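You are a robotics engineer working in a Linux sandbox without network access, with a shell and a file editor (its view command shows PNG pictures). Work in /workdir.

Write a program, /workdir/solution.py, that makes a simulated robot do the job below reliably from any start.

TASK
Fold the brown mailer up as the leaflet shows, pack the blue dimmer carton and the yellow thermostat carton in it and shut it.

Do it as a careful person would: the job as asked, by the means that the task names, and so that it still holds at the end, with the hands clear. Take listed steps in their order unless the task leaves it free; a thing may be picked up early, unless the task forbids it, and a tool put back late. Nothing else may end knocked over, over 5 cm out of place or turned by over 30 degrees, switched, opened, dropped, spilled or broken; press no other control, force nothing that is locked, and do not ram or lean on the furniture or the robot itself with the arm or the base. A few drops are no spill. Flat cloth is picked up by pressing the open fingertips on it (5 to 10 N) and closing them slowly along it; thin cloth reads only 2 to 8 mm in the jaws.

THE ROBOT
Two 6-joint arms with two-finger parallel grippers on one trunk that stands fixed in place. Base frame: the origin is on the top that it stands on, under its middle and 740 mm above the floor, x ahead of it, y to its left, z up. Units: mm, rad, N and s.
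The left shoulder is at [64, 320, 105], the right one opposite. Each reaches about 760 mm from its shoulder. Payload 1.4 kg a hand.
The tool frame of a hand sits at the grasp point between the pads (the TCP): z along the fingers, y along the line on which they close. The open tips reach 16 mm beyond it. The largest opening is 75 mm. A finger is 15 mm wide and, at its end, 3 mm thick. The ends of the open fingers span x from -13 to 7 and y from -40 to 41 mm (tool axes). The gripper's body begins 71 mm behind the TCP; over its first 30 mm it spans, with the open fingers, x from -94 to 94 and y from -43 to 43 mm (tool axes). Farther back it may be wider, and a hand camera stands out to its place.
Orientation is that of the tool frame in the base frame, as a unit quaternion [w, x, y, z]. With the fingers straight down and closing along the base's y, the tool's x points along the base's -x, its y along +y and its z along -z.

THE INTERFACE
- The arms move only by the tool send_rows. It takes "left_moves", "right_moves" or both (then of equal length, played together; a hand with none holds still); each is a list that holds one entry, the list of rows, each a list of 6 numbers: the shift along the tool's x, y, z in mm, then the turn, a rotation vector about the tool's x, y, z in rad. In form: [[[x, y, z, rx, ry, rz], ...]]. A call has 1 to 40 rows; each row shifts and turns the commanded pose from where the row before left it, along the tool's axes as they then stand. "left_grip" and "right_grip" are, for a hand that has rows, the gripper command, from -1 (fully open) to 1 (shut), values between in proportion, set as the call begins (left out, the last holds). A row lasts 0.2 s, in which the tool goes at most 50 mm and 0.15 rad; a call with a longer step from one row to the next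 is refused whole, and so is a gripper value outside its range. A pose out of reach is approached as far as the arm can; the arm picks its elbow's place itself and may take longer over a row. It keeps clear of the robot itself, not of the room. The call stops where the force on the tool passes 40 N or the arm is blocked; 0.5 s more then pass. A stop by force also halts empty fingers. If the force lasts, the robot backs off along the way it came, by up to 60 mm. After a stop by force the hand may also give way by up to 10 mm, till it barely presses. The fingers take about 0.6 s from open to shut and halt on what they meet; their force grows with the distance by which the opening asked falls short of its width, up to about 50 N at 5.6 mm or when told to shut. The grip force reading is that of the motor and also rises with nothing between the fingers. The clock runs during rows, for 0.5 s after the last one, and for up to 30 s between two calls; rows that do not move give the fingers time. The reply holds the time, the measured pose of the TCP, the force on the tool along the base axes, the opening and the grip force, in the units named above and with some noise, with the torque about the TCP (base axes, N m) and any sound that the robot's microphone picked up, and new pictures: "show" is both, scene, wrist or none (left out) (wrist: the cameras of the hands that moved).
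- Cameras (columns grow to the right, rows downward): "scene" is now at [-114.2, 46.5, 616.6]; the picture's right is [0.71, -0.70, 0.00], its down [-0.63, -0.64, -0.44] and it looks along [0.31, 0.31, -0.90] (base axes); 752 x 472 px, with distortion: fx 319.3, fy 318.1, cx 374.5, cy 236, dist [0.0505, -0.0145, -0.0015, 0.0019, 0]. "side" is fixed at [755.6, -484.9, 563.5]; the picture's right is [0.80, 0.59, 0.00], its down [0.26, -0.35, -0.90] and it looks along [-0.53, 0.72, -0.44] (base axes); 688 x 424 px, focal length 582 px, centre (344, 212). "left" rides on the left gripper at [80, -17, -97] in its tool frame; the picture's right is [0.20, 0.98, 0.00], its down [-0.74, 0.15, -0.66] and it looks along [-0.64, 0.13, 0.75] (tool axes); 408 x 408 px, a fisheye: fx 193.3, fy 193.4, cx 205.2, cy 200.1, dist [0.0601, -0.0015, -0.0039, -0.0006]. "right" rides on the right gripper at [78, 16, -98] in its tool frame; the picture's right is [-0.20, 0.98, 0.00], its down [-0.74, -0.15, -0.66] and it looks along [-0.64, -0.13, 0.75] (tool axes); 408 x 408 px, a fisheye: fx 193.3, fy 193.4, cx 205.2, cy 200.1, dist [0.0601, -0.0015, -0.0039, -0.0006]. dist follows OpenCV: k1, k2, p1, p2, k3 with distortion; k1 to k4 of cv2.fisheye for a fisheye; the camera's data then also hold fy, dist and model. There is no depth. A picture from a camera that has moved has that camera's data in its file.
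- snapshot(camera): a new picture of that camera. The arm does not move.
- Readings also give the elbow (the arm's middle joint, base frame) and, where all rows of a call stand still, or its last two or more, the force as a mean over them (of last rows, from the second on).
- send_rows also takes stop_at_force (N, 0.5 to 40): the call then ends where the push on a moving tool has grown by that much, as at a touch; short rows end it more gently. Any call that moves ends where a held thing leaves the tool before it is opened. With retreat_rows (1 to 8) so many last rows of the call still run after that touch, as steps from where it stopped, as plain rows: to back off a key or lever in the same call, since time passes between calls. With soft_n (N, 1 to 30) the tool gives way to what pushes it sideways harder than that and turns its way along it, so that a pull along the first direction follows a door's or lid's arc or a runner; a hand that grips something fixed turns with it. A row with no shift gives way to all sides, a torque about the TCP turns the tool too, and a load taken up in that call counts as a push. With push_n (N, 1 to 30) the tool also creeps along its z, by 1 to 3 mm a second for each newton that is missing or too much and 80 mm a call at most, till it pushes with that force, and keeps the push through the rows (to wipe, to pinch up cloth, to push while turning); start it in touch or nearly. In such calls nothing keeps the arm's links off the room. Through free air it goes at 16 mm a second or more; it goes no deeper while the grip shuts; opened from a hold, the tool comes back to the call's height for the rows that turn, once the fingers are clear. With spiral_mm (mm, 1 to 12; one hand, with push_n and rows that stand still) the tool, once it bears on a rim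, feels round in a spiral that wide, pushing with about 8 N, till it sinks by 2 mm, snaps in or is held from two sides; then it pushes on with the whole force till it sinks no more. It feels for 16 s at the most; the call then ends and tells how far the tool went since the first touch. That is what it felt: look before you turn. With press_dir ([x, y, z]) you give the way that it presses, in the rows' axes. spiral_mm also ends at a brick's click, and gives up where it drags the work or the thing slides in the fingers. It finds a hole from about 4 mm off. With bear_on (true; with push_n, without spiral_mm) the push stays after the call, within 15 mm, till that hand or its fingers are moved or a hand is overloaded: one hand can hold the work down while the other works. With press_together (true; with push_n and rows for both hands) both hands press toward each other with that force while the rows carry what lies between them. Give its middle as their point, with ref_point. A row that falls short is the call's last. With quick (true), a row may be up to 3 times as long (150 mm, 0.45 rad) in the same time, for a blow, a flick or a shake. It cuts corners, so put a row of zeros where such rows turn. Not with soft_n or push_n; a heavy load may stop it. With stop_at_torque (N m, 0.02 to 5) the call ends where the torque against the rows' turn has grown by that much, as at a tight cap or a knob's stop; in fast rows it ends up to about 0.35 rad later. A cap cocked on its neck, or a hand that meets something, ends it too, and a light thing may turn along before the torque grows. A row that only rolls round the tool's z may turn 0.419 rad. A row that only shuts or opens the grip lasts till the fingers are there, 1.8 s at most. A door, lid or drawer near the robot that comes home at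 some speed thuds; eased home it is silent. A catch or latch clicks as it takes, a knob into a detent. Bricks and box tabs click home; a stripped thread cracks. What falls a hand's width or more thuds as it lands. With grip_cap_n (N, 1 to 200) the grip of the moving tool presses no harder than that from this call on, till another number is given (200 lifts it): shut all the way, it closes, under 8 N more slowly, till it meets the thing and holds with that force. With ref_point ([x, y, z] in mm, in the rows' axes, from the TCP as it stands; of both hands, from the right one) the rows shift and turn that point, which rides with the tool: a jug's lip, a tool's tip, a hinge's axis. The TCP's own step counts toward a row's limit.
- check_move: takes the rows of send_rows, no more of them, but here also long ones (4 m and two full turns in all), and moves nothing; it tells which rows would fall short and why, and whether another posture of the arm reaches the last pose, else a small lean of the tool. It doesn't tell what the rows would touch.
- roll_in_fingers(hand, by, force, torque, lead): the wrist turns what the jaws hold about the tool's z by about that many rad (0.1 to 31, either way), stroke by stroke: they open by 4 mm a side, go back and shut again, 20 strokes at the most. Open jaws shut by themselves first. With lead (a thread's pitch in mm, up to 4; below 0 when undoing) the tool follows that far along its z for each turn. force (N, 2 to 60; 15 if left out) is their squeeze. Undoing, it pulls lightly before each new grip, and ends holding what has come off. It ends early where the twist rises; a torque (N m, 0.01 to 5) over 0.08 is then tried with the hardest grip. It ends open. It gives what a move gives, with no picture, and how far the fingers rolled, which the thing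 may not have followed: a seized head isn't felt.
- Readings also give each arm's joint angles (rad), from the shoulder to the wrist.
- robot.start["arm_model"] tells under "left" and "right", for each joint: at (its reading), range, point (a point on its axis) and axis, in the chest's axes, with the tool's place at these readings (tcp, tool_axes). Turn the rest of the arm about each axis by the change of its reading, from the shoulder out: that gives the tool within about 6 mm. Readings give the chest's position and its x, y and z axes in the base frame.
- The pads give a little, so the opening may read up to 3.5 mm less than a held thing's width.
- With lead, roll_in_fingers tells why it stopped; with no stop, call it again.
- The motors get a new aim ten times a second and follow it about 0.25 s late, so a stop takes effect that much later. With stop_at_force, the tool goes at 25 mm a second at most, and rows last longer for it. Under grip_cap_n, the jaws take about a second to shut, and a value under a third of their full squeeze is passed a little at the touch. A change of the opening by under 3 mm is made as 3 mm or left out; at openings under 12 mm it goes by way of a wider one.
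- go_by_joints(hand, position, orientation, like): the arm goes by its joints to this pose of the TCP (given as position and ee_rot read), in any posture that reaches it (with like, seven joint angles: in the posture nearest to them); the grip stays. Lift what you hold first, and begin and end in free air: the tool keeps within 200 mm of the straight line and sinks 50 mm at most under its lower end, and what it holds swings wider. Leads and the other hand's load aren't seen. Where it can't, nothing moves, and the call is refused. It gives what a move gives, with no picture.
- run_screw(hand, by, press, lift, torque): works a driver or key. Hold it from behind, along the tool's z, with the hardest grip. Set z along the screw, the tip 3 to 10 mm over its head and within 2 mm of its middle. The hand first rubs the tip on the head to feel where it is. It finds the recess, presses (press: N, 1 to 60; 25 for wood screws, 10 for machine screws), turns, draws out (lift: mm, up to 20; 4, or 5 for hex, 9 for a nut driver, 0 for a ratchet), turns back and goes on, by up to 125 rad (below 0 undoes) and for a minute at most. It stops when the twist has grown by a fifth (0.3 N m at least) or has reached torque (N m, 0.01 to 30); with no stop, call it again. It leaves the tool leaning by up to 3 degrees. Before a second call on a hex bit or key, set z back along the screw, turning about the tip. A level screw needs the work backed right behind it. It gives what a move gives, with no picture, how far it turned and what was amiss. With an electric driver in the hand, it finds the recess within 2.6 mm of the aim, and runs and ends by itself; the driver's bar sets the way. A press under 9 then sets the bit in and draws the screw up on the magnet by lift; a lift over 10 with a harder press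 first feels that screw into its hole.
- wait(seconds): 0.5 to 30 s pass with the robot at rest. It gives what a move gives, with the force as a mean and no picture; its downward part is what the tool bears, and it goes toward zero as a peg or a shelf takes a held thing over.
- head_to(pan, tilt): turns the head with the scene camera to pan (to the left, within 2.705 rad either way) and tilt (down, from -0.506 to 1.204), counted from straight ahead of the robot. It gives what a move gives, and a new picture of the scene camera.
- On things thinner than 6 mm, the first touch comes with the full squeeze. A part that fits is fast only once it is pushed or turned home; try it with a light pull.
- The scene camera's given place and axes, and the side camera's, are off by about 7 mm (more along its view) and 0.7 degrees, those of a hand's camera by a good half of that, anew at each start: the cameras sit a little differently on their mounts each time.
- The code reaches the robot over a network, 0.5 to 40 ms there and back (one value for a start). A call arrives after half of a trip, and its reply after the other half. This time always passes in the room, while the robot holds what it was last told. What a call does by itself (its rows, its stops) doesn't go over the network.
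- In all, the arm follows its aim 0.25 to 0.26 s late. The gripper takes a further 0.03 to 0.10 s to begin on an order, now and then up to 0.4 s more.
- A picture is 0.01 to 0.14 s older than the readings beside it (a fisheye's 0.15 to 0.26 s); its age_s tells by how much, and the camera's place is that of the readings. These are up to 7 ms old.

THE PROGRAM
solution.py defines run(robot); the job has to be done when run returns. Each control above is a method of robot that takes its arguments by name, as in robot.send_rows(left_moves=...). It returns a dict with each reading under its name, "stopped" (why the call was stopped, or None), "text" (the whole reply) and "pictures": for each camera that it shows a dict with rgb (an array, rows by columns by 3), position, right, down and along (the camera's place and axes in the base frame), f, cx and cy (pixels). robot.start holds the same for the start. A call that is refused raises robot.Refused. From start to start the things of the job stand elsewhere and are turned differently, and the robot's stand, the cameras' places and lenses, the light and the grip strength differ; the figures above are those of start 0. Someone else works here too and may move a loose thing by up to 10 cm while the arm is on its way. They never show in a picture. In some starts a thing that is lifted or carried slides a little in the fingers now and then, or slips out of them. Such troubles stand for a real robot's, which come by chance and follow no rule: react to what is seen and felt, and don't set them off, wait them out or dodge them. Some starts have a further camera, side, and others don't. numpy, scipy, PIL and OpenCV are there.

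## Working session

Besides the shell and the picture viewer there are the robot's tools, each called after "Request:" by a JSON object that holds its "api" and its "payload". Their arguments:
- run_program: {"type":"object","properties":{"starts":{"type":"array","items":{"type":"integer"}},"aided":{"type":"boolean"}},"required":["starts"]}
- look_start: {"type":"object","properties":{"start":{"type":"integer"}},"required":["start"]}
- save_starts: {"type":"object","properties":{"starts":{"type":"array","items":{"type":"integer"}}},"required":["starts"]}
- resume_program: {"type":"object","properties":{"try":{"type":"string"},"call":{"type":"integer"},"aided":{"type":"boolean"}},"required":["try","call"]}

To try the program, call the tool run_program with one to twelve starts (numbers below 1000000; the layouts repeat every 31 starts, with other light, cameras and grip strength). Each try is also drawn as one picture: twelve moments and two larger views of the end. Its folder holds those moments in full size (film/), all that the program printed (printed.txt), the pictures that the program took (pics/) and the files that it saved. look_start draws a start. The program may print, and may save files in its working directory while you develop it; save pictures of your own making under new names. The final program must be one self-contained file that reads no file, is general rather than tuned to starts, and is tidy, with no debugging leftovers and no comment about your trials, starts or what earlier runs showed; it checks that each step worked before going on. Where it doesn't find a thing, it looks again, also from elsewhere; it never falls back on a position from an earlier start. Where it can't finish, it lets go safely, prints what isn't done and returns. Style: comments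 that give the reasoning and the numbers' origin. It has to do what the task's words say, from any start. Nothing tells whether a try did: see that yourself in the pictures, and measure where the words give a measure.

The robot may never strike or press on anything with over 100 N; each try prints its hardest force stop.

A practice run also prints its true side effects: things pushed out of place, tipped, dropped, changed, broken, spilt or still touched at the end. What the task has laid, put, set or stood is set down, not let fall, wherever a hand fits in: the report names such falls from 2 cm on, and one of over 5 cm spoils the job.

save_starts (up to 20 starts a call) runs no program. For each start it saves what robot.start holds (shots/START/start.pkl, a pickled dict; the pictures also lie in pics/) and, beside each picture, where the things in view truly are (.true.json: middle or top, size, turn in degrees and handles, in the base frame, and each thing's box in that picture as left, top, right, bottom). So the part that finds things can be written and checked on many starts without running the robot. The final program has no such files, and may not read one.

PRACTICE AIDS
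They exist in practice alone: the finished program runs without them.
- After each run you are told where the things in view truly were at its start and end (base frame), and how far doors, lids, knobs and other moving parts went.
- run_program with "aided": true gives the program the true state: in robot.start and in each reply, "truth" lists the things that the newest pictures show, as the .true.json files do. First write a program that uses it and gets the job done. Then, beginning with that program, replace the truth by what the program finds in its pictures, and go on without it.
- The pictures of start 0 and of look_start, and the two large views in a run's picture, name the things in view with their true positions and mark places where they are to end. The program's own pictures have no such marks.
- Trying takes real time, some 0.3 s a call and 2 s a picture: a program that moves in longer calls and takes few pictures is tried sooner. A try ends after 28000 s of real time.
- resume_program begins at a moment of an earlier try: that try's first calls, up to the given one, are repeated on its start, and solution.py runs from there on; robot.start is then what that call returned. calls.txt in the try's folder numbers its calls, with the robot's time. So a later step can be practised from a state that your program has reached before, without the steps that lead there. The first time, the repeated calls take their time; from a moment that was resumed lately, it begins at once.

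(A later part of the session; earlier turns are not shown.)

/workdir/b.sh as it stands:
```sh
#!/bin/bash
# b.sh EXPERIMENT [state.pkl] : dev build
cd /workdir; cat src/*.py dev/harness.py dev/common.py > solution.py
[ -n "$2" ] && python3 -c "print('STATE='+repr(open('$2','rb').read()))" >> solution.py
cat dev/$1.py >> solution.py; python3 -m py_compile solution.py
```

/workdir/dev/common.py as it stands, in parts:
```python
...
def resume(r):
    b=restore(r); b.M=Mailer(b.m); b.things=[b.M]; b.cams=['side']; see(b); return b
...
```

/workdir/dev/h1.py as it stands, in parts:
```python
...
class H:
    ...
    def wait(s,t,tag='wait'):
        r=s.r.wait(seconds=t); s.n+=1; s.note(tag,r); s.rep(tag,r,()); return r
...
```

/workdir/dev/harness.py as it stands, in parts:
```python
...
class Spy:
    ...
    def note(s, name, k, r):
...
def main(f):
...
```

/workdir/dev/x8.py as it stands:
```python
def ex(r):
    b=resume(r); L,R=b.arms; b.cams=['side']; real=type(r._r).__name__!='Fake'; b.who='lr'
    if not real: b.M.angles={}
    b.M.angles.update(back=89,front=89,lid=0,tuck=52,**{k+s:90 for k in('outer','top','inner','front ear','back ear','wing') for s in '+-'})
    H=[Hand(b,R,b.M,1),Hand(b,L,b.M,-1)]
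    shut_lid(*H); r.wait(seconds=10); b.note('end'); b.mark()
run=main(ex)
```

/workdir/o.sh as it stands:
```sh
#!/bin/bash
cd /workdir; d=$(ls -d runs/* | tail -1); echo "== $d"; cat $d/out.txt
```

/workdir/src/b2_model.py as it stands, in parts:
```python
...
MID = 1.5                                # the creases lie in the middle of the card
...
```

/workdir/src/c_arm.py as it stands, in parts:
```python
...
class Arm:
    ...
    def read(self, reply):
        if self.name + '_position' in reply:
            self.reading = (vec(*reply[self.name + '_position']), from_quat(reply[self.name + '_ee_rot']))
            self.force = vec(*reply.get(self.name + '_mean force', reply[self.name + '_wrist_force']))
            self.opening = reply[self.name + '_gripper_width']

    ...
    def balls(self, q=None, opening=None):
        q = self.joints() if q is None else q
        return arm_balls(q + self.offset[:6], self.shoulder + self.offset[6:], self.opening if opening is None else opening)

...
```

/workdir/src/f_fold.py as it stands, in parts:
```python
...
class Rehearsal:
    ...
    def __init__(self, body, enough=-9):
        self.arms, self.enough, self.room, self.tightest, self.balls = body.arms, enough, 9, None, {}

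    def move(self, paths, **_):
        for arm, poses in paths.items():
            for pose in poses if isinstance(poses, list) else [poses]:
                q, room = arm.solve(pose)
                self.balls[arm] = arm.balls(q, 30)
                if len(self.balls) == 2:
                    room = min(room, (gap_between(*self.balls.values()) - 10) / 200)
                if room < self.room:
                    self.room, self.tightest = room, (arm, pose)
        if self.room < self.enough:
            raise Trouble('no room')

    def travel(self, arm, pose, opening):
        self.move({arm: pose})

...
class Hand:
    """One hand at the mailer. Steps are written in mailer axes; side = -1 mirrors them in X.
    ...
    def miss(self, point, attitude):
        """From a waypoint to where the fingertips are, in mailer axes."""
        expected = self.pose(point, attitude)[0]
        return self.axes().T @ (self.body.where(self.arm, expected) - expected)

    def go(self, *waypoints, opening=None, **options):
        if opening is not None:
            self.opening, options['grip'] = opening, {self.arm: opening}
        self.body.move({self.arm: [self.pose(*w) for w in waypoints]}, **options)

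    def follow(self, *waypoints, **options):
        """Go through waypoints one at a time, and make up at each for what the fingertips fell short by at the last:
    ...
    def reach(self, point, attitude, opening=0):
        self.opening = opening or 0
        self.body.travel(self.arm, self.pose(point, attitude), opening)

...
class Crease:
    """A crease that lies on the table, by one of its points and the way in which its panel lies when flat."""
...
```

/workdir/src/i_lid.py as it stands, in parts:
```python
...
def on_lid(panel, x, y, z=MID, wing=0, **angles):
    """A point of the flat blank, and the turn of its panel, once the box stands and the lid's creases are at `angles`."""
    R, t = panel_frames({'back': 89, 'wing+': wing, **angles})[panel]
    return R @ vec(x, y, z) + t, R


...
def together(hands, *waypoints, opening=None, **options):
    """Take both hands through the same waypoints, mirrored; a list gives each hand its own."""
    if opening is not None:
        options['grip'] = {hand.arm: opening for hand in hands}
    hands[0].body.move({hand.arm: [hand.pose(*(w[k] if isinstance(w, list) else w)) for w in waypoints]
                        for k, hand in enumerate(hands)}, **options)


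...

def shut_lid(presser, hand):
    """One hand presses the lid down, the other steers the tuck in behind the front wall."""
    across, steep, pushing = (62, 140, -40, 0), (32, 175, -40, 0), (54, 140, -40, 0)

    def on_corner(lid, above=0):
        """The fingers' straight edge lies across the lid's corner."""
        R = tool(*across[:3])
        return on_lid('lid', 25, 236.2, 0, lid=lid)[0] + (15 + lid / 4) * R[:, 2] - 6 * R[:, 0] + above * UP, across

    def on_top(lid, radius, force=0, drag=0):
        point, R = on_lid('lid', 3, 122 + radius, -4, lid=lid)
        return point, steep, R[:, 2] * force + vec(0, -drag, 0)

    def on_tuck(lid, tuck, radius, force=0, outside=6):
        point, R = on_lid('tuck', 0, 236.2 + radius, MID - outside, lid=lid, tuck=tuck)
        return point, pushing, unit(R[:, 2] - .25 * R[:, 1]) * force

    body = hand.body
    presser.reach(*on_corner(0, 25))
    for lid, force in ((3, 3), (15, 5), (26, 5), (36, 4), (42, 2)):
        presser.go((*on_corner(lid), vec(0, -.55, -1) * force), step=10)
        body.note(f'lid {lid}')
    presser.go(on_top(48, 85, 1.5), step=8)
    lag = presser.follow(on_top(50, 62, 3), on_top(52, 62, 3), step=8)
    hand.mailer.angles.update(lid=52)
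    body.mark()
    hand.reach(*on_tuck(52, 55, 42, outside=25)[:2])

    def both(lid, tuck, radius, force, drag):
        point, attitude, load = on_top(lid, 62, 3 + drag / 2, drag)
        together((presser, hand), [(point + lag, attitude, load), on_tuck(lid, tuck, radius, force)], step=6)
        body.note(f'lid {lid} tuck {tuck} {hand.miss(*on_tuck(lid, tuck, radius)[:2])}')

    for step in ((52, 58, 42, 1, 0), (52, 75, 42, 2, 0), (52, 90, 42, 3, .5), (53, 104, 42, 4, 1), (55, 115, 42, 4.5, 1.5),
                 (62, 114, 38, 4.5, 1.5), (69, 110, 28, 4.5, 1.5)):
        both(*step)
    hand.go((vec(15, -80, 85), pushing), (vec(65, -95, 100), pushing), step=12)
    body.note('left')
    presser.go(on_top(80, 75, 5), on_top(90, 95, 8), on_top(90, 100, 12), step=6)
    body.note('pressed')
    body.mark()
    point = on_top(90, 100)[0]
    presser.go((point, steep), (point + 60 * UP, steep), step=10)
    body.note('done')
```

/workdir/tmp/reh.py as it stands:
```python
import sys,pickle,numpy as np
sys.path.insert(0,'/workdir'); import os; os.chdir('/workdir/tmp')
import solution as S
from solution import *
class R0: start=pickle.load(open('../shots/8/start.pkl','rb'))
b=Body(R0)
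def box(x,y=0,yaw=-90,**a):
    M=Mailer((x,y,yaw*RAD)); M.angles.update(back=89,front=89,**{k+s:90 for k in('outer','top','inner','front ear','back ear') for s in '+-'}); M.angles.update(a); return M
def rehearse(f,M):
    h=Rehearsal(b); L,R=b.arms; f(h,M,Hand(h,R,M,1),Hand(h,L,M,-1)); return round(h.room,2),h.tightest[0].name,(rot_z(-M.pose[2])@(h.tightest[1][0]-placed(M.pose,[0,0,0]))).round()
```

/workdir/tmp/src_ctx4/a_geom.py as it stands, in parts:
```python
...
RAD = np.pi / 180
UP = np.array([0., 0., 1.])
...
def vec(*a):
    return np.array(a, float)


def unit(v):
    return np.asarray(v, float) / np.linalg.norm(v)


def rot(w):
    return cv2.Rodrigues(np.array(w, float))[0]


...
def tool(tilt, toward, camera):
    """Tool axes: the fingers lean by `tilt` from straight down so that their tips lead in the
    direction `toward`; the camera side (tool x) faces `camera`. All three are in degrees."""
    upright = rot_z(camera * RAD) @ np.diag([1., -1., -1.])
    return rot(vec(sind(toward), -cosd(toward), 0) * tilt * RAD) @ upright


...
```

```bash
cd /workdir/tmp; cat > g4.py <<'E'
from reh import *
import inspect,re
src=inspect.getsource(S.shut_lid)
for st in ((32,175,-40,0),(35,190,-40,0),(40,185,-20,0),(35,190,-70,0),(40,190,-90,0),(42,180,0,0)):
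  for pu in ((54,140,-40,0),(58,140,-40,0)):
    ns=dict(S.__dict__); exec(src.replace("(32, 175, -40, 0), (54, 140, -40, 0)",f"{st},{pu}"),ns)
    print(st,pu,[(r[0].item(),r[1][0],*r[2].astype(int).tolist()) for r in [rehearse(lambda h,M,A,B:ns['shut_lid'](A,B),box(x)) for x in (260,320)]])
E
python3 g4.py
```

```text
(32, 175, -40, 0) (54, 140, -40, 0) [(-0.03, 'r', 16, -18, 79), (-0.06, 'r', 14, -19, 79)]
(32, 175, -40, 0) (58, 140, -40, 0) [(-0.03, 'r', 15, -17, 86), (-0.06, 'r', 14, -19, 79)]
(35, 190, -40, 0) (54, 140, -40, 0) [(-0.02, 'r', 14, -14, 89), (-0.03, 'r', 12, -15, 89)]
(35, 190, -40, 0) (58, 140, -40, 0) [(-0.02, 'r', 14, -14, 89), (-0.03, 'r', 12, -15, 89)]
(40, 185, -20, 0) (54, 140, -40, 0) [(-0.03, 'l', -1, -30, 96), (-0.06, 'r', 13, -19, 78)]
(40, 185, -20, 0) (58, 140, -40, 0) [(-0.02, 'l', -2, -30, 96), (-0.05, 'r', 13, -19, 78)]
(35, 190, -70, 0) (54, 140, -40, 0) [(-0.01, 'l', -1, -30, 96), (-0.03, 'l', 0, -27, 100)]
(35, 190, -70, 0) (58, 140, -40, 0) [(-0.0, 'r', 13, -14, 81), (-0.02, 'l', -1, -28, 101)]
(40, 190, -90, 0) (54, 140, -40, 0) [(0.0, 'r', 13, -13, 80), (-0.02, 'l', 0, -27, 100)]
(40, 190, -90, 0) (58, 140, -40, 0) [(0.01, 'r', 13, -13, 80), (-0.01, 'l', -1, -28, 101)]
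(42, 180, 0, 0) (54, 140, -40, 0) [(-0.04, 'r', 17, -21, 75), (-0.05, 'r', 15, -22, 74)]
(42, 180, 0, 0) (58, 140, -40, 0) [(-0.02, 'r', 17, -21, 75), (-0.04, 'r', 15, -22, 74)]
```

```bash
cd /workdir; sed -i 's/(32, 175, -40, 0), (54, 140, -40, 0)/(35, 190, -70, 0), (56, 140, -40, 0)/' src/i_lid.py; ./b.sh x8 runs/069_start8/state538.pkl; for x in 324; do N=3 python3 tmp/dry.py 8 $x -7 -89 | tail -5; grep LOADED tmp/out.txt; done
```

```text
STATE 596
calls 596 t 0.0 cpu 0
```

Request:
{"api": "resume_program", "payload": {"try": "069_start8", "call": 538, "aided": true}}

```text
start 8: the program ran to its end; ended at 766 s after 61 calls; force stops 0; side effects: spares box lid is still touched; spares box flap is still touched; picture: runs/072_start8/film.png
truly, at the start (base frame, mm): brown mailer middle [219.0, 135.0, 2.0], turned 94.0 degrees; blue dimmer carton middle [252.0, 468.0, 19.0], turned 48.0 degrees; brown mailer inside top [215.0, 135.0, 3.0], turned 94.0 degrees; yellow thermostat carton middle [185.0, 528.0, 17.0], turned 48.0 degrees; order board middle [220.0, 497.0, 4.0], turned 48.0 degrees; brown mailer left inner wall middle [233.0, -59.0, 2.0], turned to 0.0 degrees (shut 90.0, open 0.0); brown mailer left wall top middle [230.0, -25.0, 2.0], turned to 0.0 degrees (shut 90.0, open 0.0); brown mailer left front ear middle [316.0, 25.0, 2.0], turned to -0.0 degrees (shut 90.0, open 0.0); brown mailer left outer wall middle [228.0, 10.0, 2.0], turned to -0.0 degrees (shut 90.0, open 0.0); brown mailer right inner wall middle [205.0, 328.0, 2.0], turned to 0.0 degrees (shut 90.0, open 0.0); brown mailer right wall top middle [207.0, 294.0, 2.0], turned to 0.0 degrees (shut 90.0, open 0.0); brown mailer left back ear middle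 [138.0, 12.0, 2.0], turned to 0.0 degrees (shut 90.0, open 0.0); brown mailer right back ear middle [122.0, 244.0, 2.0], turned to 0.0 degrees (shut 90.0, open 0.0); brown mailer right outer wall middle [210.0, 259.0, 2.0], turned to -0.0 degrees (shut 90.0, open 0.0)
truly, at the end (base frame, mm): brown mailer middle [197.0, 129.0, 26.0], turned 170.0 degrees; blue dimmer carton middle [255.0, 470.0, 19.0], turned 47.0 degrees; brown mailer inside top [196.0, 125.0, 26.0], turned 170.0 degrees; brown mailer lid middle [181.0, 39.0, 115.0], turned to 13.0 degrees (shut 90.0, open 0.0); brown mailer right lid wing middle [109.0, 73.0, 120.0], turned to 102.8 degrees (shut 90.0, open 0.0); brown mailer tuck flap middle [183.0, 46.0, 191.0], turned to 55.4 degrees (shut 90.0, open 0.0); brown mailer back wall middle [186.0, 63.0, 30.0], turned to 90.3 degrees (shut 90.0, open 0.0); brown mailer left lid wing middle [266.0, 47.0, 120.0], turned to 89.1 degrees (shut 90.0, open 0.0); brown mailer front wall middle [204.0, 169.0, 80.0], turned to 89.6 degrees (shut 90.0, open 0.0); brown mailer right wall top middle [103.0, 118.0, 83.0], turned to 90.2 degrees (shut 90.0, open 0.0); brown mailer left wall top middle [281.0, 87.0, 84.0], turned to 84.4 degrees (shut 90.0, open 0.0); brown mailer right inner wall middle [109.0, 130.0, 55.0], turned to 89.2 degrees (shut 90.0, open 0.0); brown mailer left inner wall middle [280.0, 101.0, 56.0], turned to 94.9 degrees (shut 90.0, open 0.0); brown mailer right outer wall middle [102.0, 131.0, 55.0], turned to 89.6 degrees (shut 90.0, open 0.0); brown mailer left outer wall middle [287.0, 100.0, 55.0], turned to 89.6 degrees (shut 90.0, open 0.0); mailer leaflet middle [-212.0, 138.0, 133.0], turned 97.0 degrees
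truly, parts that move: brown mailer left inner wall turns from 90 (shut) to 0 (open) degrees: 0 at the start, 0 to 94.9 on the way, 94.9 at the end; brown mailer left wall top turns from 90 (shut) to 0 (open) degrees: 0 at the start, 0 to 84.7 on the way, 84.4 at the end; brown mailer left front ear turns from 90 (shut) to 0 (open) degrees: -0 at the start, -0 to 89.5 on the way, 89.5 at the end; brown mailer left outer wall turns from 90 (shut) to 0 (open) degrees: -0 at the start, -0 to 89.6 on the way, 89.6 at the end; brown mailer right inner wall turns from 90 (shut) to 0 (open) degrees: 0 at the start, 0 to 89.2 on the way, 89.2 at the end; brown mailer right wall top turns from 90 (shut) to 0 (open) degrees: 0 at the start, 0 to 90.4 on the way, 90.2 at the end; brown mailer left back ear turns from 90 (shut) to 0 (open) degrees: 0 at the start, 0 to 0 on the way, 0 at the end; brown mailer right back ear turns from 90 (shut) to 0 (open) degrees: 0 at the start, 0 to 0 on the way, 0 at the end
```

```bash
cd /workdir; ./o.sh | sed -E 's/ (l|r)(be|fe|iw|ow|wt|lw)=[0-9]+//g; s/ (bw|fw)=[0-9]+//g' | cut -c1-230; CROP=330,190,500,330 python3 dev/sheet.py L side 1 999 260 1950
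```

```text
== runs/072_start8
543 lid 3: l [-126.2   38.9  118. ] e[ 0.5 -2.  -1.7] F[ 1.  -0.6  0.7] w36 r [  7.6  69.9 178.1] e[-10.5  19.5  31.3] F[0.6 4.4 8.7] w0 | M[324.0, -7.0] -89.0 t0 l=3 tf=58
546 lid 15: l [-126.3   38.7  118. ] e[ 0.4 -2.2 -1.7] F[ 0.8 -1.  -0.5] w36 r [  7.6  46.4 173.4] e[-14.6  30.7  49. ] F[2.2 1.7 8.7] w0 | M[324.0, -7.0] -89.0 t0 l=14 tf=53
549 lid 26: l [-124.3   37.8  118. ] e[ 0.4 -2.1 -1.7] F[ 1.6 -0.8  0.3] w36 r [ 11.5   9.3 131.3] e[-12.1  13.5  15. ] F[-0.5 -0.7  1.8] w0 | M[325.0, -5.0] -89.0 t0 l=44 tf=50
552 lid 36: l [-126.    40.6  118. ] e[ 0.4 -2.1 -1.7] F[ 1.  -1.5  0.1] w36 r [ 10.7   3.6 122.2] e[-8.2 11.6  7.7] F[-0.9  1.5  2.9] w0 | M[320.0, -6.0] -90.0 t0 l=49 tf=50
555 lid 42: l [-124.7   41.4  118. ] e[ 0.5 -2.1 -1.7] F[1.  0.4 0.7] w36 r [ 10.5   6.1 126.8] e[-3.7  7.3  1.5] F[-0.5  1.7  2.8] w0 | M[317.0, -4.0] -91.0 t0 l=48 tf=50
559 follow [  3.   16.9 109.3] lag [-2.5  8.8 10.3]: l [-130.    62.2  118.1] e[ 0.6 -1.9 -1.6] F[ 1.2 -1.5 -1.1] w36 r [ 6.1 50.3 96.4] e[-1.9  0.7 -5.4] F[ 0.8 -1.4  0.2] w0 | M[281.0, 0.0] -98.0 t0 l=26 tf=50
562 follow [  3.   15.4 107.8] lag [-2.3  9.6 13.9]: l [-130.    62.2  118.1] e[ 0.6 -1.9 -1.6] F[ 0.5 -0.9 -0.8] w36 r [  1.4  58.2 103.3] e[-2.7  1.1 -7. ] F[ 0.3 -2.8 -0.6] w0 | M[281.0, 0.0] -98.0 t0 l=25 tf=50
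STATE 563
567 lid 52 tuck 58 [ 2.8 -2.9 -2.4]: l [  1.9 -47.9 126. ] e[ 0.7 -2.9  2.1] F[-0.5  0.4  1.1] w0 r [  1.2  45.6 106.5] e[-3.5  6.2 -6.8] F[-1.5  2.9  1.3] w0 | M[256.0, 4.0] -103.0 t0 l=25 tf=51
570 lid 52 tuck 75 [ 1.5 -3.   0.1]: l [  2.8 -43.8 116.6] e[ 4.5 -5.7  4.7] F[ 1.3 -2.4  1.5] w0 r [ -0.2  47.4 106.6] e[-4.8  8.1 -6.7] F[-1.4  3.7  1.3] w0 | M[256.0, 4.0] -103.0 t0 l=22 tf=65
573 lid 52 tuck 90 [0.2 0.5 4.7]: l [  3.3 -33.7 112.2] e[ 6.5 -7.5  5.4] F[ 0.7 -5.9  2.4] w0 r [ -1.   50.4 107.9] e[-7.  14.9 -5. ] F[-0.3  3.4  0.9] w0 | M[256.0, 4.0] -103.0 t0 l=18 tf=78
576 lid 53 tuck 104 [-2.   5.5 10.3]: l [  4.1 -20.3 109.2] e[ 7.7 -9.9  2.4] F[ 0.1 -3.2  4.1] w0 r [ -2.1  54.3 108. ] e[-9.5 22.2 -3.5] F[-2.1  5.9  1.4] w0 | M[255.0, 4.0] -103.0 t0 l=12 tf=90
579 lid 55 tuck 115 [-3.1 10.1 17.3]: l [  4.1  -8.4 108.8] e[  6.3 -11.2   0.1] F[ 0.3 -4.3  2.5] w0 r [ -2.6  57.6 107.5] e[-11.5  29.1  -1.6] F[-0.5  6.2  3.5] w0 | M[254.0, 4.0] -103.0 t0 l=7 tf=97
582 lid 62 tuck 114 [-4.2 14.4 23.1]: l [  4.8  -6.  105.6] e[ 5.4 -8.2  2.3] F[ 1.  -1.2  3.9] w0 r [ -4.1  58.7 102.3] e[-13.3  31.7   0.3] F[-2.3  8.1  4.9] w0 | M[253.0, 4.0] -103.0 t0 l=7 tf=101
585 lid 69 tuck 110 [-5.4 16.7 24.4]: l [  5.   -2.3 103.9] e[ 5.6 -6.2  2.2] F[ 0.4 -0.9  2. ] w0 r [-4.9 60.3 93.8] e[-13.   29.8  -0.6] F[-0.4  5.8  2.6] w0 | M[248.0, 4.0] -104.0 t0 l=6 tf=103
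588 left: l [-47.9 -62.2 101.7] e[ 2.3 -0.4  1.7] F[ 2.  -1.5 -1.7] w0 r [ 0.3 55.8 91.5] e[-7.6 13.3 -2.9] F[-1.   1.3  2. ] w0 | M[238.0, 10.0] -109.0 t0 l=19 tf=57
591 pressed: l [-39.4 -24.9 101.7] e[2.3 0.1 1.7] F[1.2 0.9 0.2] w0 r [30.1 64.6 27.4] e[-5.1  4.1 -3.7] F[-0.5  0.2  0.8] w0 | M[196.0, 29.0] -121.0 t0 l=15 tf=60
STATE 592
595 done: l [ -7.2  52.1 102.3] e[0.6 2.3 2.3] F[-0.7  0.4  0.2] w0 r [ 22.6  90.2 114.5] e[  0.    4.5 -17.2] F[-0.7 -0.8 -2.5] w0 | M[196.0, 128.0] 171.0 t25 l=13 tf=55
598 end: l [ -7.3  53.2 102.3] e[0.6 2.4 2.3] F[-0.7  0.4  0.2] w0 r [ 21.8  91.7 114.5] e[ -0.1   4.5 -17.2] F[-0.7 -0.8 -2.5] w0 | M[197.0, 129.0] 170.0 t25 l=13 tf=55
STATE 599
calls 599 t 766.0 cpu 1
18
```

View /workdir/tmp/s.png

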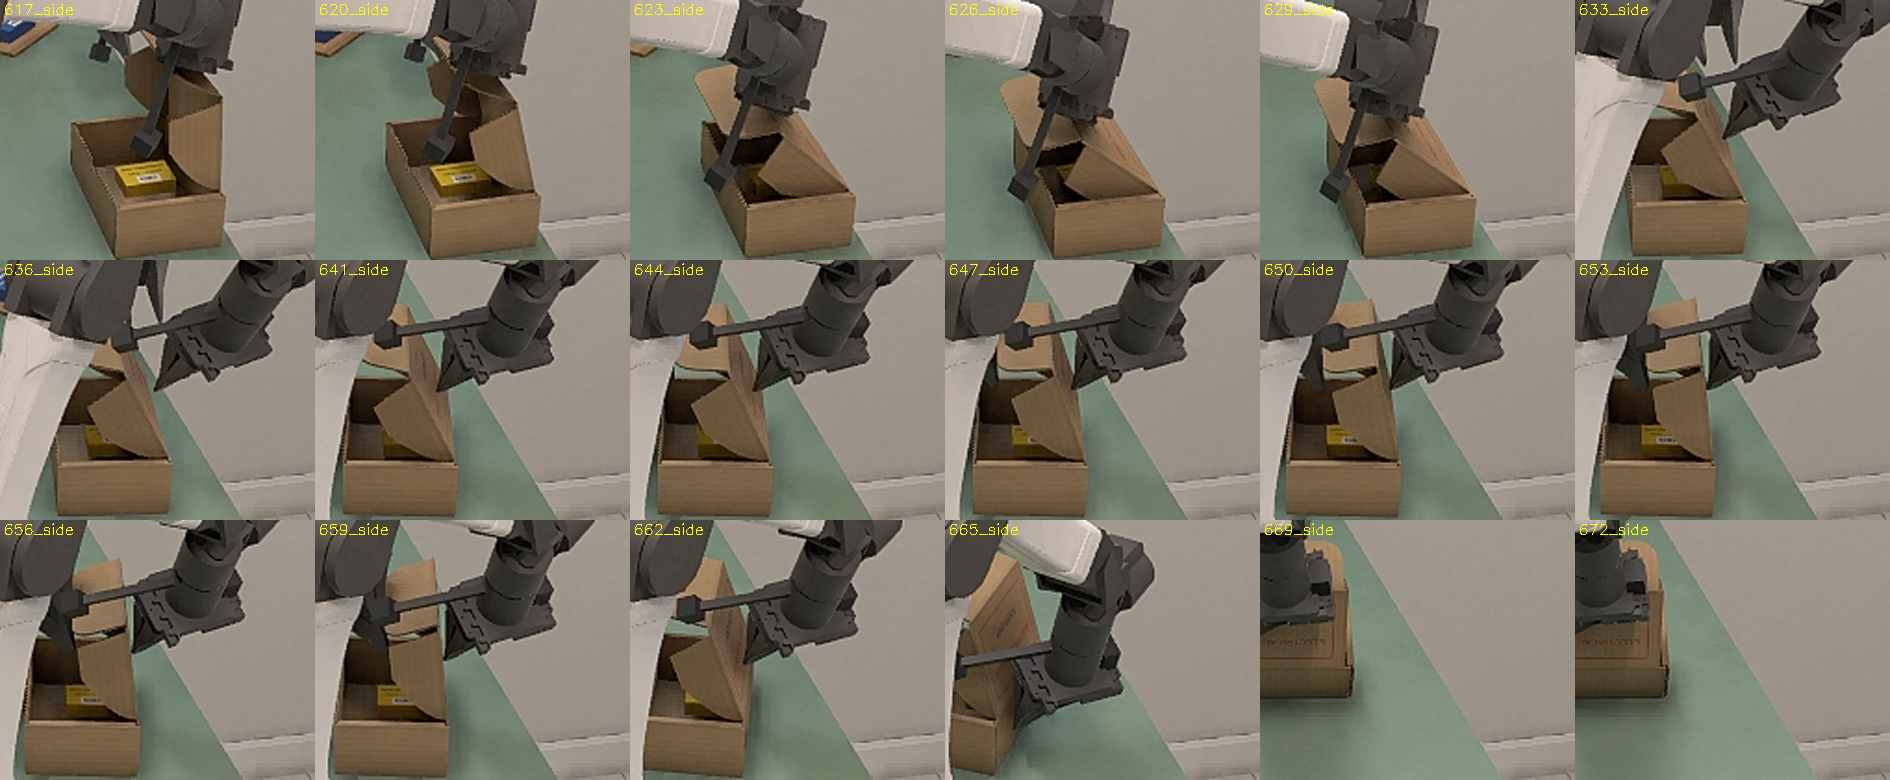

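```bash
cd /workdir; python3 - <<'E'
s=open('src/i_lid.py').read()
a=s.index('def shut_lid(')
s=s[:a]+'''def shut_lid(presser, hand):
    """One hand presses the lid down, the other steers the tuck in behind the front wall."""
    across, pushing = (62, 148, -32, 0), (56, 145, -35, 0)

    def on_corner(lid, above=0):
        """The fingers' straight edge lies across the lid's corner; from 48 degrees on it is their tip that bears."""
        R = tool(*across[:3])
        point = on_lid('lid', 30, 236.2, 0, lid=min(lid, 48))[0] + (17 + min(lid, 48) / 4) * R[:, 2]
        hinge = Crease((0, 57.5), (0, 1)).point + 63 * UP
        return hinge + rot([max(lid - 48, 0) * RAD, 0, 0]) @ (point - hinge) - 6 * R[:, 0] + above * UP, across

    def on_tuck(lid, tuck, radius, force=0, outside=6):
        point, R = on_lid('tuck', -3, 236.2 + radius, MID - outside, lid=lid, tuck=tuck)
        return point, pushing, unit(R[:, 2] - .2 * R[:, 1]) * force

    body = hand.body
    presser.reach(*on_corner(0, 25))
    for lid, force in ((3, 3), (15, 5), (26, 5), (36, 4), (44, 2)):
        presser.go((*on_corner(lid), vec(0, -.45, -1) * force), step=10)
        body.note(f'lid {lid}')
    lag = presser.follow(*((*on_corner(a), vec(0, -.5, -1.3)) for a in (48, 51)), step=8)
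    hand.mailer.angles.update(lid=52)
    body.mark()
    hand.reach(*on_tuck(52, 55, 42, outside=25)[:2])

    def both(lid, tuck, radius, force, drag):
        load = vec(0, -.5 - drag, -1.3)
        together((presser, hand), [(on_corner(lid)[0] + lag, across, load), on_tuck(lid, tuck, radius, force)], step=6)
        body.note(f'lid {lid} tuck {tuck} {hand.miss(*on_tuck(lid, tuck, radius)[:2])}')

    for step in ((51, 58, 42, .5, 0), (51, 75, 42, 1.5, 0), (51, 90, 42, 2.5, .4), (52, 104, 42, 3.5, 1), (55, 115, 42, 4, 1.5),
                 (62, 114, 38, 4, 1.5), (70, 110, 28, 4, 1.5)):
        both(*step)
    hand.go((vec(15, -80, 85), pushing), (vec(65, -95, 100), pushing), step=12)
    body.note('left')
    presser.go((*on_corner(82), -3 * UP), (*on_corner(90), -5 * UP), step=6)
    body.note('down')
    presser.go((*on_corner(90), -9 * UP), step=6)
    body.note('pressed')
    body.mark()
    presser.go(on_corner(90), on_corner(90, 70), step=10)
    body.note('done')
'''
open('src/i_lid.py','w').write(s)
E
./b.sh x8 runs/069_start8/state538.pkl; for x in 324; do N=3 python3 tmp/dry.py 8 $x -7 -89 | tail -5; grep LOADED tmp/out.txt; done
cd tmp; python3 -c "
from reh import *
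for x in (260,290,320): print(rehearse(lambda h,M,A,B:shut_lid(A,B),box(x)))"
```

```text
STATE 598
calls 598 t 0.0 cpu 0

(np.float64(-0.1), 'left', array([  3., -35.,  91.]))
(np.float64(-0.1), 'left', array([  3., -34.,  93.]))
(np.float64(-0.09), 'left', array([  3., -32.,  94.]))
```

```bash
cd /workdir; python3 - <<'E'
s=open('src/f_fold.py').read()
s=s.replace("""        self.arms, self.enough, self.room, self.tightest, self.balls = body.arms, enough, 9, None, {}

    def move(self, paths, **_):
""","""        self.arms, self.enough, self.room, self.tightest, self.balls, self.openings = body.arms, enough, 9, None, {}, {}

    def move(self, paths, grip=(), **_):
        self.openings.update(grip)
""").replace("arm.balls(q, 30)","arm.balls(q, self.openings.get(arm) or 0)").replace("""    def travel(self, arm, pose, opening):
        self.move({arm: pose})""","""    def travel(self, arm, pose, opening):
        self.move({arm: pose}, {arm: opening})""")
open('src/f_fold.py','w').write(s)
E
./b.sh x8 runs/069_start8/state538.pkl; cd tmp; python3 -c "
from reh import *
for x in (260,290,320): print(rehearse(lambda h,M,A,B:shut_lid(A,B),box(x)))"
```

```text
(np.float64(-0.04), 'left', array([  3., -35.,  91.]))
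(np.float64(-0.04), 'left', array([  3., -34.,  93.]))
(np.float64(-0.03), 'left', array([  2., -29.,  97.]))
```

Request:
{"api": "resume_program", "payload": {"try": "069_start8", "call": 538, "aided": true}}

```text
start 8: the program ran to its end; ended at 760 s after 63 calls; force stops 0; side effects: spares box flap is still touched; picture: runs/073_start8/film.png
truly, at the start (base frame, mm): brown mailer middle [219.0, 135.0, 2.0], turned 94.0 degrees; blue dimmer carton middle [252.0, 468.0, 19.0], turned 48.0 degrees; brown mailer inside top [215.0, 135.0, 3.0], turned 94.0 degrees; yellow thermostat carton middle [185.0, 528.0, 17.0], turned 48.0 degrees; order board middle [220.0, 497.0, 4.0], turned 48.0 degrees; brown mailer left inner wall middle [233.0, -59.0, 2.0], turned to 0.0 degrees (shut 90.0, open 0.0); brown mailer left wall top middle [230.0, -25.0, 2.0], turned to 0.0 degrees (shut 90.0, open 0.0); brown mailer left front ear middle [316.0, 25.0, 2.0], turned to -0.0 degrees (shut 90.0, open 0.0); brown mailer left outer wall middle [228.0, 10.0, 2.0], turned to -0.0 degrees (shut 90.0, open 0.0); brown mailer right inner wall middle [205.0, 328.0, 2.0], turned to 0.0 degrees (shut 90.0, open 0.0); brown mailer right wall top middle [207.0, 294.0, 2.0], turned to 0.0 degrees (shut 90.0, open 0.0); brown mailer left back ear middle [138.0, 12.0, 2.0], turned to 0.0 degrees (shut 90.0, open 0.0); brown mailer right back ear middle [122.0, 244.0, 2.0], turned to 0.0 degrees (shut 90.0, open 0.0); brown mailer right outer wall middle [210.0, 259.0, 2.0], turned to -0.0 degrees (shut 90.0, open 0.0)
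truly, at the end (base frame, mm): brown mailer middle [383.0, -10.0, 2.0], turned -91.0 degrees; blue dimmer carton middle [255.0, 470.0, 19.0], turned 47.0 degrees; brown mailer inside top [387.0, -10.0, 4.0], turned -91.0 degrees; yellow thermostat carton middle [399.0, 26.0, 12.0], turned 0.0 degrees; brown mailer tuck flap middle [361.0, -9.0, 170.0], turned to 48.4 degrees (shut 90.0, open 0.0); brown mailer lid middle [416.0, -10.0, 113.0], turned to 30.2 degrees (shut 90.0, open 0.0); brown mailer right lid wing middle [394.0, -87.0, 103.0], turned to 102.9 degrees (shut 90.0, open 0.0); brown mailer front wall middle [325.0, -9.0, 36.0], turned to 89.8 degrees (shut 90.0, open 0.0); brown mailer right wall top middle [383.0, -100.0, 65.0], turned to 90.3 degrees (shut 90.0, open 0.0); brown mailer left lid wing middle [396.0, 72.0, 103.0], turned to 89.3 degrees (shut 90.0, open 0.0); brown mailer right front ear middle [349.0, -99.0, 34.0], turned to 89.5 degrees (shut 90.0, open 0.0); brown mailer right inner wall middle [382.0, -96.0, 34.0], turned to 89.0 degrees (shut 90.0, open 0.0); brown mailer right outer wall middle [382.0, -103.0, 34.0], turned to 89.6 degrees (shut 90.0, open 0.0); brown mailer left wall top middle [387.0, 80.0, 66.0], turned to 84.7 degrees (shut 90.0, open 0.0); brown mailer left inner wall middle [386.0, 77.0, 35.0], turned to 94.7 degrees (shut 90.0, open 0.0); brown mailer back wall middle [442.0, -11.0, 32.0], turned to 90.7 degrees (shut 90.0, open 0.0)
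truly, parts that move: brown mailer left inner wall turns from 90 (shut) to 0 (open) degrees: 0 at the start, 0 to 94.7 on the way, 94.7 at the end; brown mailer left wall top turns from 90 (shut) to 0 (open) degrees: 0 at the start, 0 to 84.7 on the way, 84.7 at the end; brown mailer left front ear turns from 90 (shut) to 0 (open) degrees: -0 at the start, -0 to 89.5 on the way, 89.5 at the end; brown mailer left outer wall turns from 90 (shut) to 0 (open) degrees: -0 at the start, -0 to 89.6 on the way, 89.6 at the end; brown mailer right inner wall turns from 90 (shut) to 0 (open) degrees: 0 at the start, 0 to 89 on the way, 89 at the end; brown mailer right wall top turns from 90 (shut) to 0 (open) degrees: 0 at the start, 0 to 90.4 on the way, 90.3 at the end; brown mailer left back ear turns from 90 (shut) to 0 (open) degrees: 0 at the start, 0 to 0 on the way, 0 at the end; brown mailer right back ear turns from 90 (shut) to 0 (open) degrees: 0 at the start, 0 to 0 on the way, 0 at the end
```

```bash
cd /workdir; ./o.sh | sed -E 's/ (l|r)(be|fe|iw|ow|wt|lw)=[0-9]+//g; s/ (bw|fw)=[0-9]+//g' | cut -c1-230; CROP=330,190,500,330 python3 dev/sheet.py L side 1 999 260 1950
```

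```text
== runs/073_start8
543 lid 3: l [-125.2   38.9  118. ] e[ 0.5 -2.  -1.7] F[ 1.1 -0.8  0.7] w36 r [ 11.5  69.3 178.5] e[-9.5 18.3 29.9] F[2.3 0.8 6.9] w0 | M[324.0, -6.0] -89.0 t0 l=2 tf=58
546 lid 15: l [-124.3   38.9  118. ] e[ 0.4 -2.  -1.7] F[ 0.9 -0.  -0.1] w36 r [ 11.5  46.2 174.3] e[-14.   29.3  46.9] F[2.7 0.9 8.8] w0 | M[324.0, -5.0] -89.0 t0 l=13 tf=53
549 lid 26: l [-122.3   36.8  118. ] e[ 0.4 -2.  -1.7] F[ 0.4 -0.8 -0.5] w36 r [ 12.8  11.1 142.1] e[-13.9  15.6  23.1] F[ 0.6 -0.3  3.1] w0 | M[326.0, -3.0] -89.0 t0 l=39 tf=50
552 lid 36: l [-125.7   41.4  118. ] e[ 0.5 -2.1 -1.7] F[ 1.  -1.4  0.1] w36 r [ 12.7   6.5 124.9] e[-8.5 11.4  8.6] F[-0.5  1.3  2.6] w0 | M[317.0, -5.0] -91.0 t0 l=46 tf=50
555 lid 44: l [-123.7   43.4  118. ] e[ 0.5 -2.1 -1.7] F[1.  0.4 0.7] w36 r [ 12.4   4.7 125. ] e[-3.9  8.   2.2] F[1.1 0.7 2.6] w0 | M[315.0, -3.0] -91.0 t0 l=48 tf=50
558 follow [  5.9  -7.3 135.2] lag [ 0.3 -1.2  7.1]: l [-123.5   42.3  118. ] e[ 0.5 -2.1 -1.7] F[ 1.4 -1.   0.5] w36 r [ 10.5   4.6 126.3] e[-4.4  7.7  3. ] F[-3.1  2.3  2.9] w0 | M[314.0, -2.0] -92.0 t0 l=48 tf=50
561 follow [  5.9 -10.7 131.6] lag [ 1.4 -1.6  9.1]: l [-124.5   45.1  118. ] e[ 0.5 -2.1 -1.7] F[ 1.1 -1.6 -1.1] w36 r [  9.4   5.4 129. ] e[-5.9  7.6  2.1] F[-0.9  2.6  1.5] w0 | M[309.0, -2.0] -93.0 t0 l=47 tf=50
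STATE 562
566 lid 51 tuck 58 [-1.  -0.2  5.9]: l [  8.8 -60.9 136.5] e[ 2.7 -0.   8.4] F[ 0.2 -0.5  1.8] w0 r [  8.1  -2.3 127.5] e[-4.7  6.8 -1.3] F[-0.8  2.3  1.6] w0 | M[301.0, -1.0] -97.0 t0 l=49 tf=56
569 lid 51 tuck 75 [-2.1  1.   8.3]: l [  8.8 -56.8 127. ] e[ 6.7 -0.9 12.8] F[ 1.  -1.6  3.3] w0 r [  7.4  -3.5 127.4] e[-4.6  6.7 -1.4] F[-0.7  2.6  1.3] w0 | M[302.0, -2.0] -97.0 t0 l=50 tf=70
572 lid 51 tuck 90 [-1.2  1.5  5.5]: l [  8.6 -60.  115.1] e[ 7.4 -5.1  7.8] F[ 3.1 -0.3  1.4] w0 r [  7.9 -15.2 126.4] e[-4.5  6.8 -1.5] F[-1.8  2.2  1.3] w0 | M[312.0, -3.0] -98.0 t0 l=55 tf=73
575 lid 52 tuck 104 [0.5 5.4 7.7]: l [  8.  -62.  108.5] e[ 5.8 -8.4  3.1] F[ 0.7 -2.9  1.3] w0 r [  8.5 -29.3 126.8] e[-5.   9.3  1.6] F[-1.2  1.4  2.1] w0 | M[325.0, -5.0] -100.0 t0 l=59 tf=72
578 lid 55 tuck 115 [-1.7 15.  18.2]: l [  6.3 -64.2 109.7] e[ 5.  -4.7  4.8] F[ 0.9 -1.9  1.5] w0 r [  6.7 -55.  120.7] e[-5.1  6.6  0.4] F[-1.4  0.9  1.1] w0 | M[342.0, -10.0] -100.0 t0 l=62 tf=62
581 lid 62 tuck 114 [-2.4 17.8 21.9]: l [  7.7 -68.2 104.4] e[ 3.9 -3.2  5.3] F[-0.7  0.1  1.5] w0 r [  8.8 -65.3 110.9] e[-4.8  6.6 -0.1] F[-1.4  1.2  2.2] w0 | M[346.0, -10.0] -100.0 t0 l=64 tf=62
584 lid 70 tuck 110 [-1.6 16.5 18.8]: l [  5.1 -81.8  96.3] e[ 2.  -5.3  0.3] F[0.9 0.4 0.9] w0 r [  6.5 -78.9 102.3] e[-5.4  7.2  3. ] F[-1.2  2.1  3.4] w0 | M[354.0, -11.0] -98.0 t0 l=62 tf=63
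587 left: l [ -70.4 -154.3  102. ] e[ 1.6 -0.8  2. ] F[1.1 0.9 0.3] w0 r [ -0.7 -92.4 102. ] e[-4.8  7.4  2.7] F[-0.8  0.6  1.2] w0 | M[367.0, -12.0] -93.0 t0 l=34 tf=52
590 down: l [ -70.5 -154.3  101.9] e[ 1.4 -0.8  1.9] F[ 1.1  0.1 -0.3] w0 r [  20.6 -105.1   31.7] e[-1.1  1.9 -4.6] F[0.2 1.  0. ] w0 | M[367.0, -12.0] -93.0 t0 l=34 tf=52
593 pressed: l [ -70.5 -154.3  101.8] e[ 1.4 -0.8  1.8] F[ 1.5 -1.   0.7] w0 r [  38.6 -116.6    7.8] e[-4.   3.9 -1.4] F[ 1.6 -0.1  1.6] w0 | M[367.0, -12.0] -93.0 t0 l=34 tf=52
STATE 594
597 done: l [ -73.7 -167.8  101.7] e[ 1.3 -1.   1.7] F[0.9 1.2 0.2] w0 r [  4.7 -49.9 134.2] e[-2.3  0.3 -9.8] F[-0.5  1.2 -0.9] w0 | M[383.0, -10.0] -91.0 t3 l=30 tf=48
600 end: l [ -73.7 -167.8  101.7] e[ 1.3 -1.   1.7] F[0.9 1.2 0.2] w0 r [  4.7 -49.9 134.2] e[-2.3  0.3 -9.8] F[-0.5  1.2 -0.9] w0 | M[383.0, -10.0] -91.0 t2 l=30 tf=48
STATE 601
calls 601 t 760.4 cpu 1
19
```

View /workdir/tmp/s.png

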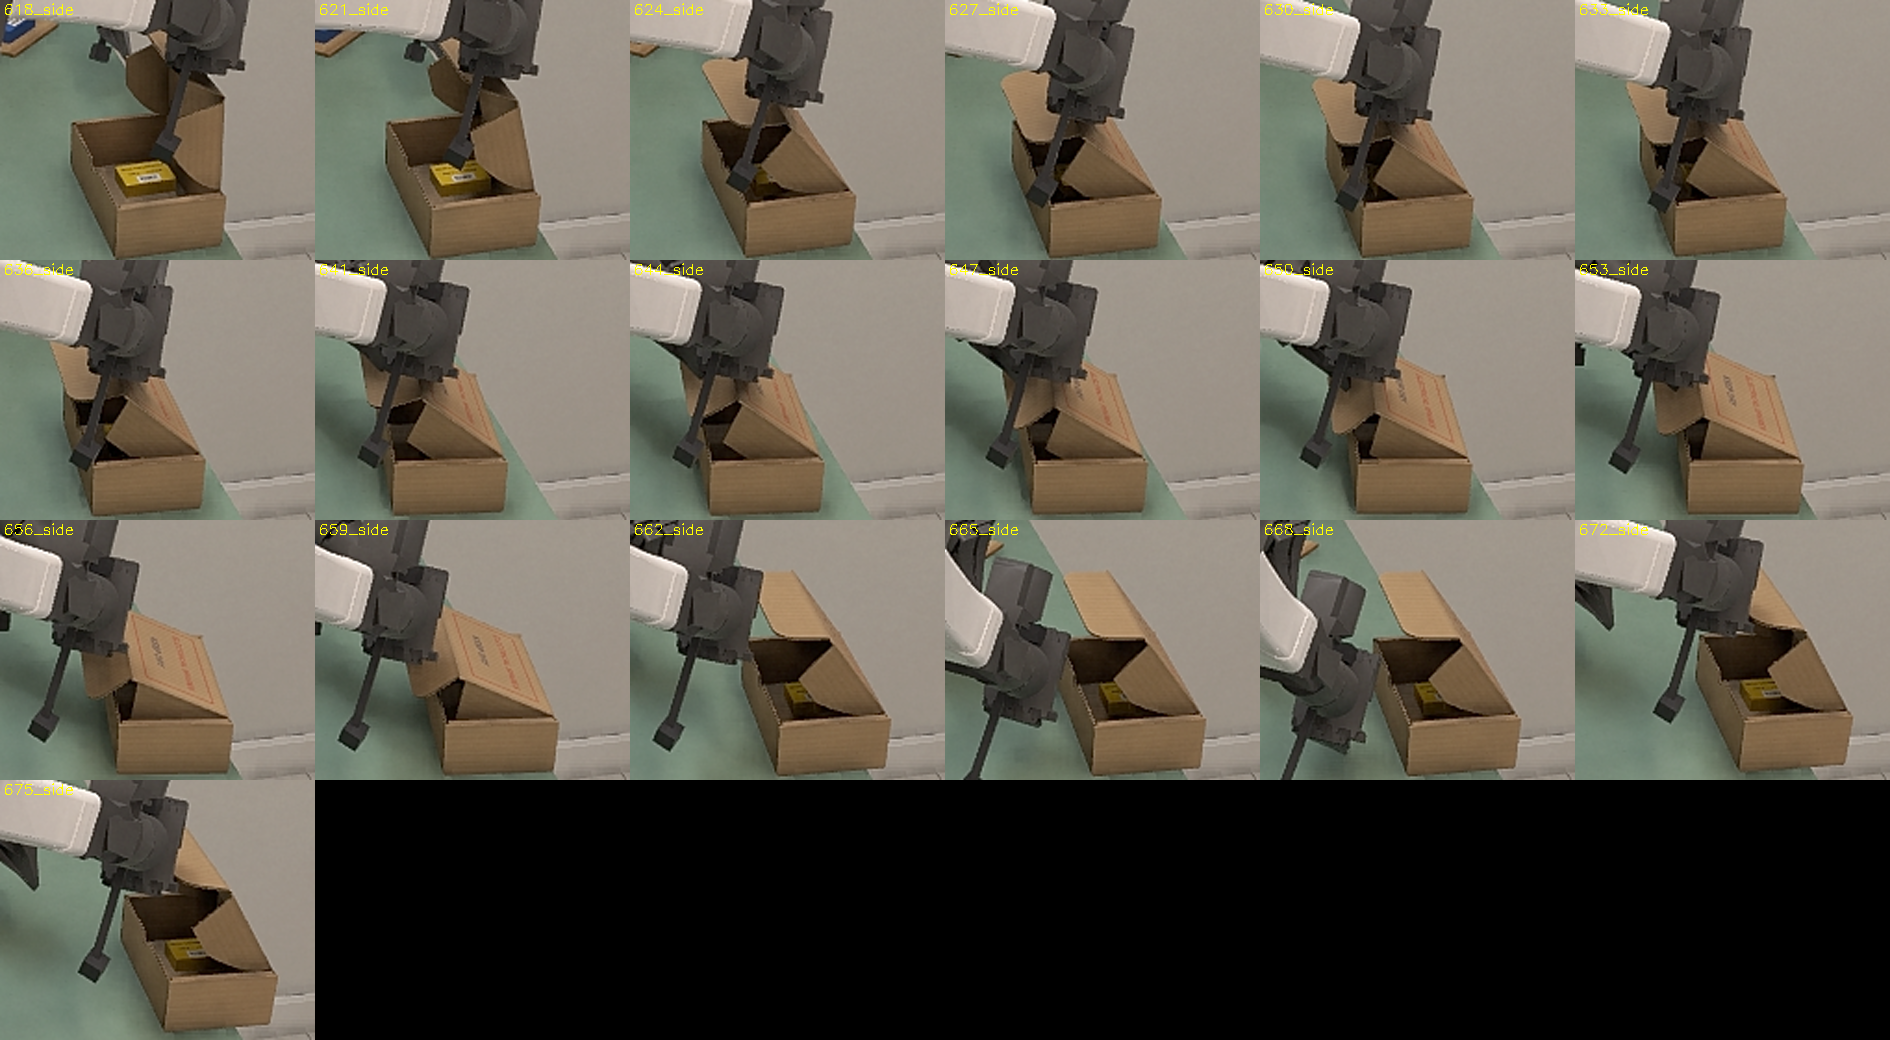

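```bash
cd /workdir; cat > dev/x10.py <<'E'
def ex(r):
    b=resume(r); L,R=b.arms; b.cams=[]; b.who='r'
    A=Hand(b,R,b.M,1); across=(62,140,-40,0); p=vec(24,-35,68)
    for hold in (15,30,60,120,240):
        A.go((p+10*UP,across),(p,across,-6*UP),step=6)
        for k in range(0,hold,30): r.wait(seconds=min(30,hold))
        b.note(f'held {hold}')
        A.go((p,across),(p+50*UP,across),step=5); r.wait(seconds=2); b.note('free')
run=main(ex)
E
./b.sh x10 runs/071_start8/state576.pkl; N=2 python3 tmp/dry.py 8 315 0 -100
```

```text
calls 618 t 0.0 cpu 0
```

Request:
{"api": "resume_program", "payload": {"try": "071_start8", "call": 576, "aided": true}}

```text
start 8: the program ran to its end; ended at 1279 s after 42 calls; force stops 0; side effects: none; picture: runs/074_start8/film.png
truly, at the start (base frame, mm): brown mailer middle [219.0, 135.0, 2.0], turned 94.0 degrees; blue dimmer carton middle [252.0, 468.0, 19.0], turned 48.0 degrees; brown mailer inside top [215.0, 135.0, 3.0], turned 94.0 degrees; yellow thermostat carton middle [185.0, 528.0, 17.0], turned 48.0 degrees; order board middle [220.0, 497.0, 4.0], turned 48.0 degrees; brown mailer left inner wall middle [233.0, -59.0, 2.0], turned to 0.0 degrees (shut 90.0, open 0.0); brown mailer left wall top middle [230.0, -25.0, 2.0], turned to 0.0 degrees (shut 90.0, open 0.0); brown mailer left front ear middle [316.0, 25.0, 2.0], turned to -0.0 degrees (shut 90.0, open 0.0); brown mailer left outer wall middle [228.0, 10.0, 2.0], turned to -0.0 degrees (shut 90.0, open 0.0); brown mailer right inner wall middle [205.0, 328.0, 2.0], turned to 0.0 degrees (shut 90.0, open 0.0); brown mailer right wall top middle [207.0, 294.0, 2.0], turned to 0.0 degrees (shut 90.0, open 0.0); brown mailer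 left back ear middle [138.0, 12.0, 2.0], turned to 0.0 degrees (shut 90.0, open 0.0); brown mailer right back ear middle [122.0, 244.0, 2.0], turned to 0.0 degrees (shut 90.0, open 0.0); brown mailer right outer wall middle [210.0, 259.0, 2.0], turned to -0.0 degrees (shut 90.0, open 0.0)
truly, at the end (base frame, mm): brown mailer middle [315.0, -1.0, 2.0], turned -100.0 degrees; blue dimmer carton middle [255.0, 470.0, 19.0], turned 47.0 degrees; brown mailer inside top [319.0, -2.0, 3.0], turned -100.0 degrees; yellow thermostat carton middle [338.0, 27.0, 12.0], turned -6.0 degrees; brown mailer lid middle [316.0, -1.0, 62.0], turned to 91.3 degrees (shut 90.0, open 0.0); brown mailer right wall top middle [299.0, -90.0, 65.0], turned to 89.6 degrees (shut 90.0, open 0.0); brown mailer front wall middle [257.0, 10.0, 33.0], turned to 89.4 degrees (shut 90.0, open 0.0); brown mailer tuck flap middle [260.0, 9.0, 32.0], turned to 88.3 degrees (shut 90.0, open 0.0); brown mailer right lid wing middle [302.0, -77.0, 39.0], turned to 102.7 degrees (shut 90.0, open 0.0); brown mailer right front ear middle [267.0, -84.0, 32.0], turned to 89.5 degrees (shut 90.0, open 0.0); brown mailer right outer wall middle [299.0, -93.0, 33.0], turned to 89.6 degrees (shut 90.0, open 0.0); brown mailer back wall middle [373.0, -11.0, 33.0], turned to 91.0 degrees (shut 90.0, open 0.0); brown mailer left wall top middle [332.0, 88.0, 65.0], turned to 84.1 degrees (shut 90.0, open 0.0); brown mailer left lid wing middle [331.0, 79.0, 39.0], turned to 90.4 degrees (shut 90.0, open 0.0); brown mailer left inner wall middle [331.0, 84.0, 34.0], turned to 95.2 degrees (shut 90.0, open 0.0); brown mailer left outer wall middle [332.0, 91.0, 33.0], turned to 89.6 degrees (shut 90.0, open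 0.0)
truly, parts that move: brown mailer left inner wall turns from 90 (shut) to 0 (open) degrees: 0 at the start, 0 to 95.2 on the way, 95.2 at the end; brown mailer left wall top turns from 90 (shut) to 0 (open) degrees: 0 at the start, 0 to 84.6 on the way, 84.1 at the end; brown mailer left front ear turns from 90 (shut) to 0 (open) degrees: -0 at the start, -0 to -0 on the way, -0 at the end; brown mailer left outer wall turns from 90 (shut) to 0 (open) degrees: -0 at the start, -0 to 89.6 on the way, 89.6 at the end; brown mailer right inner wall turns from 90 (shut) to 0 (open) degrees: 0 at the start, 0 to 89.1 on the way, 89.1 at the end; brown mailer right wall top turns from 90 (shut) to 0 (open) degrees: 0 at the start, 0 to 90.3 on the way, 89.6 at the end; brown mailer left back ear turns from 90 (shut) to 0 (open) degrees: 0 at the start, 0 to 0 on the way, 0 at the end; brown mailer right back ear turns from 90 (shut) to 0 (open) degrees: 0 at the start, 0 to 0 on the way, 0 at the end
```

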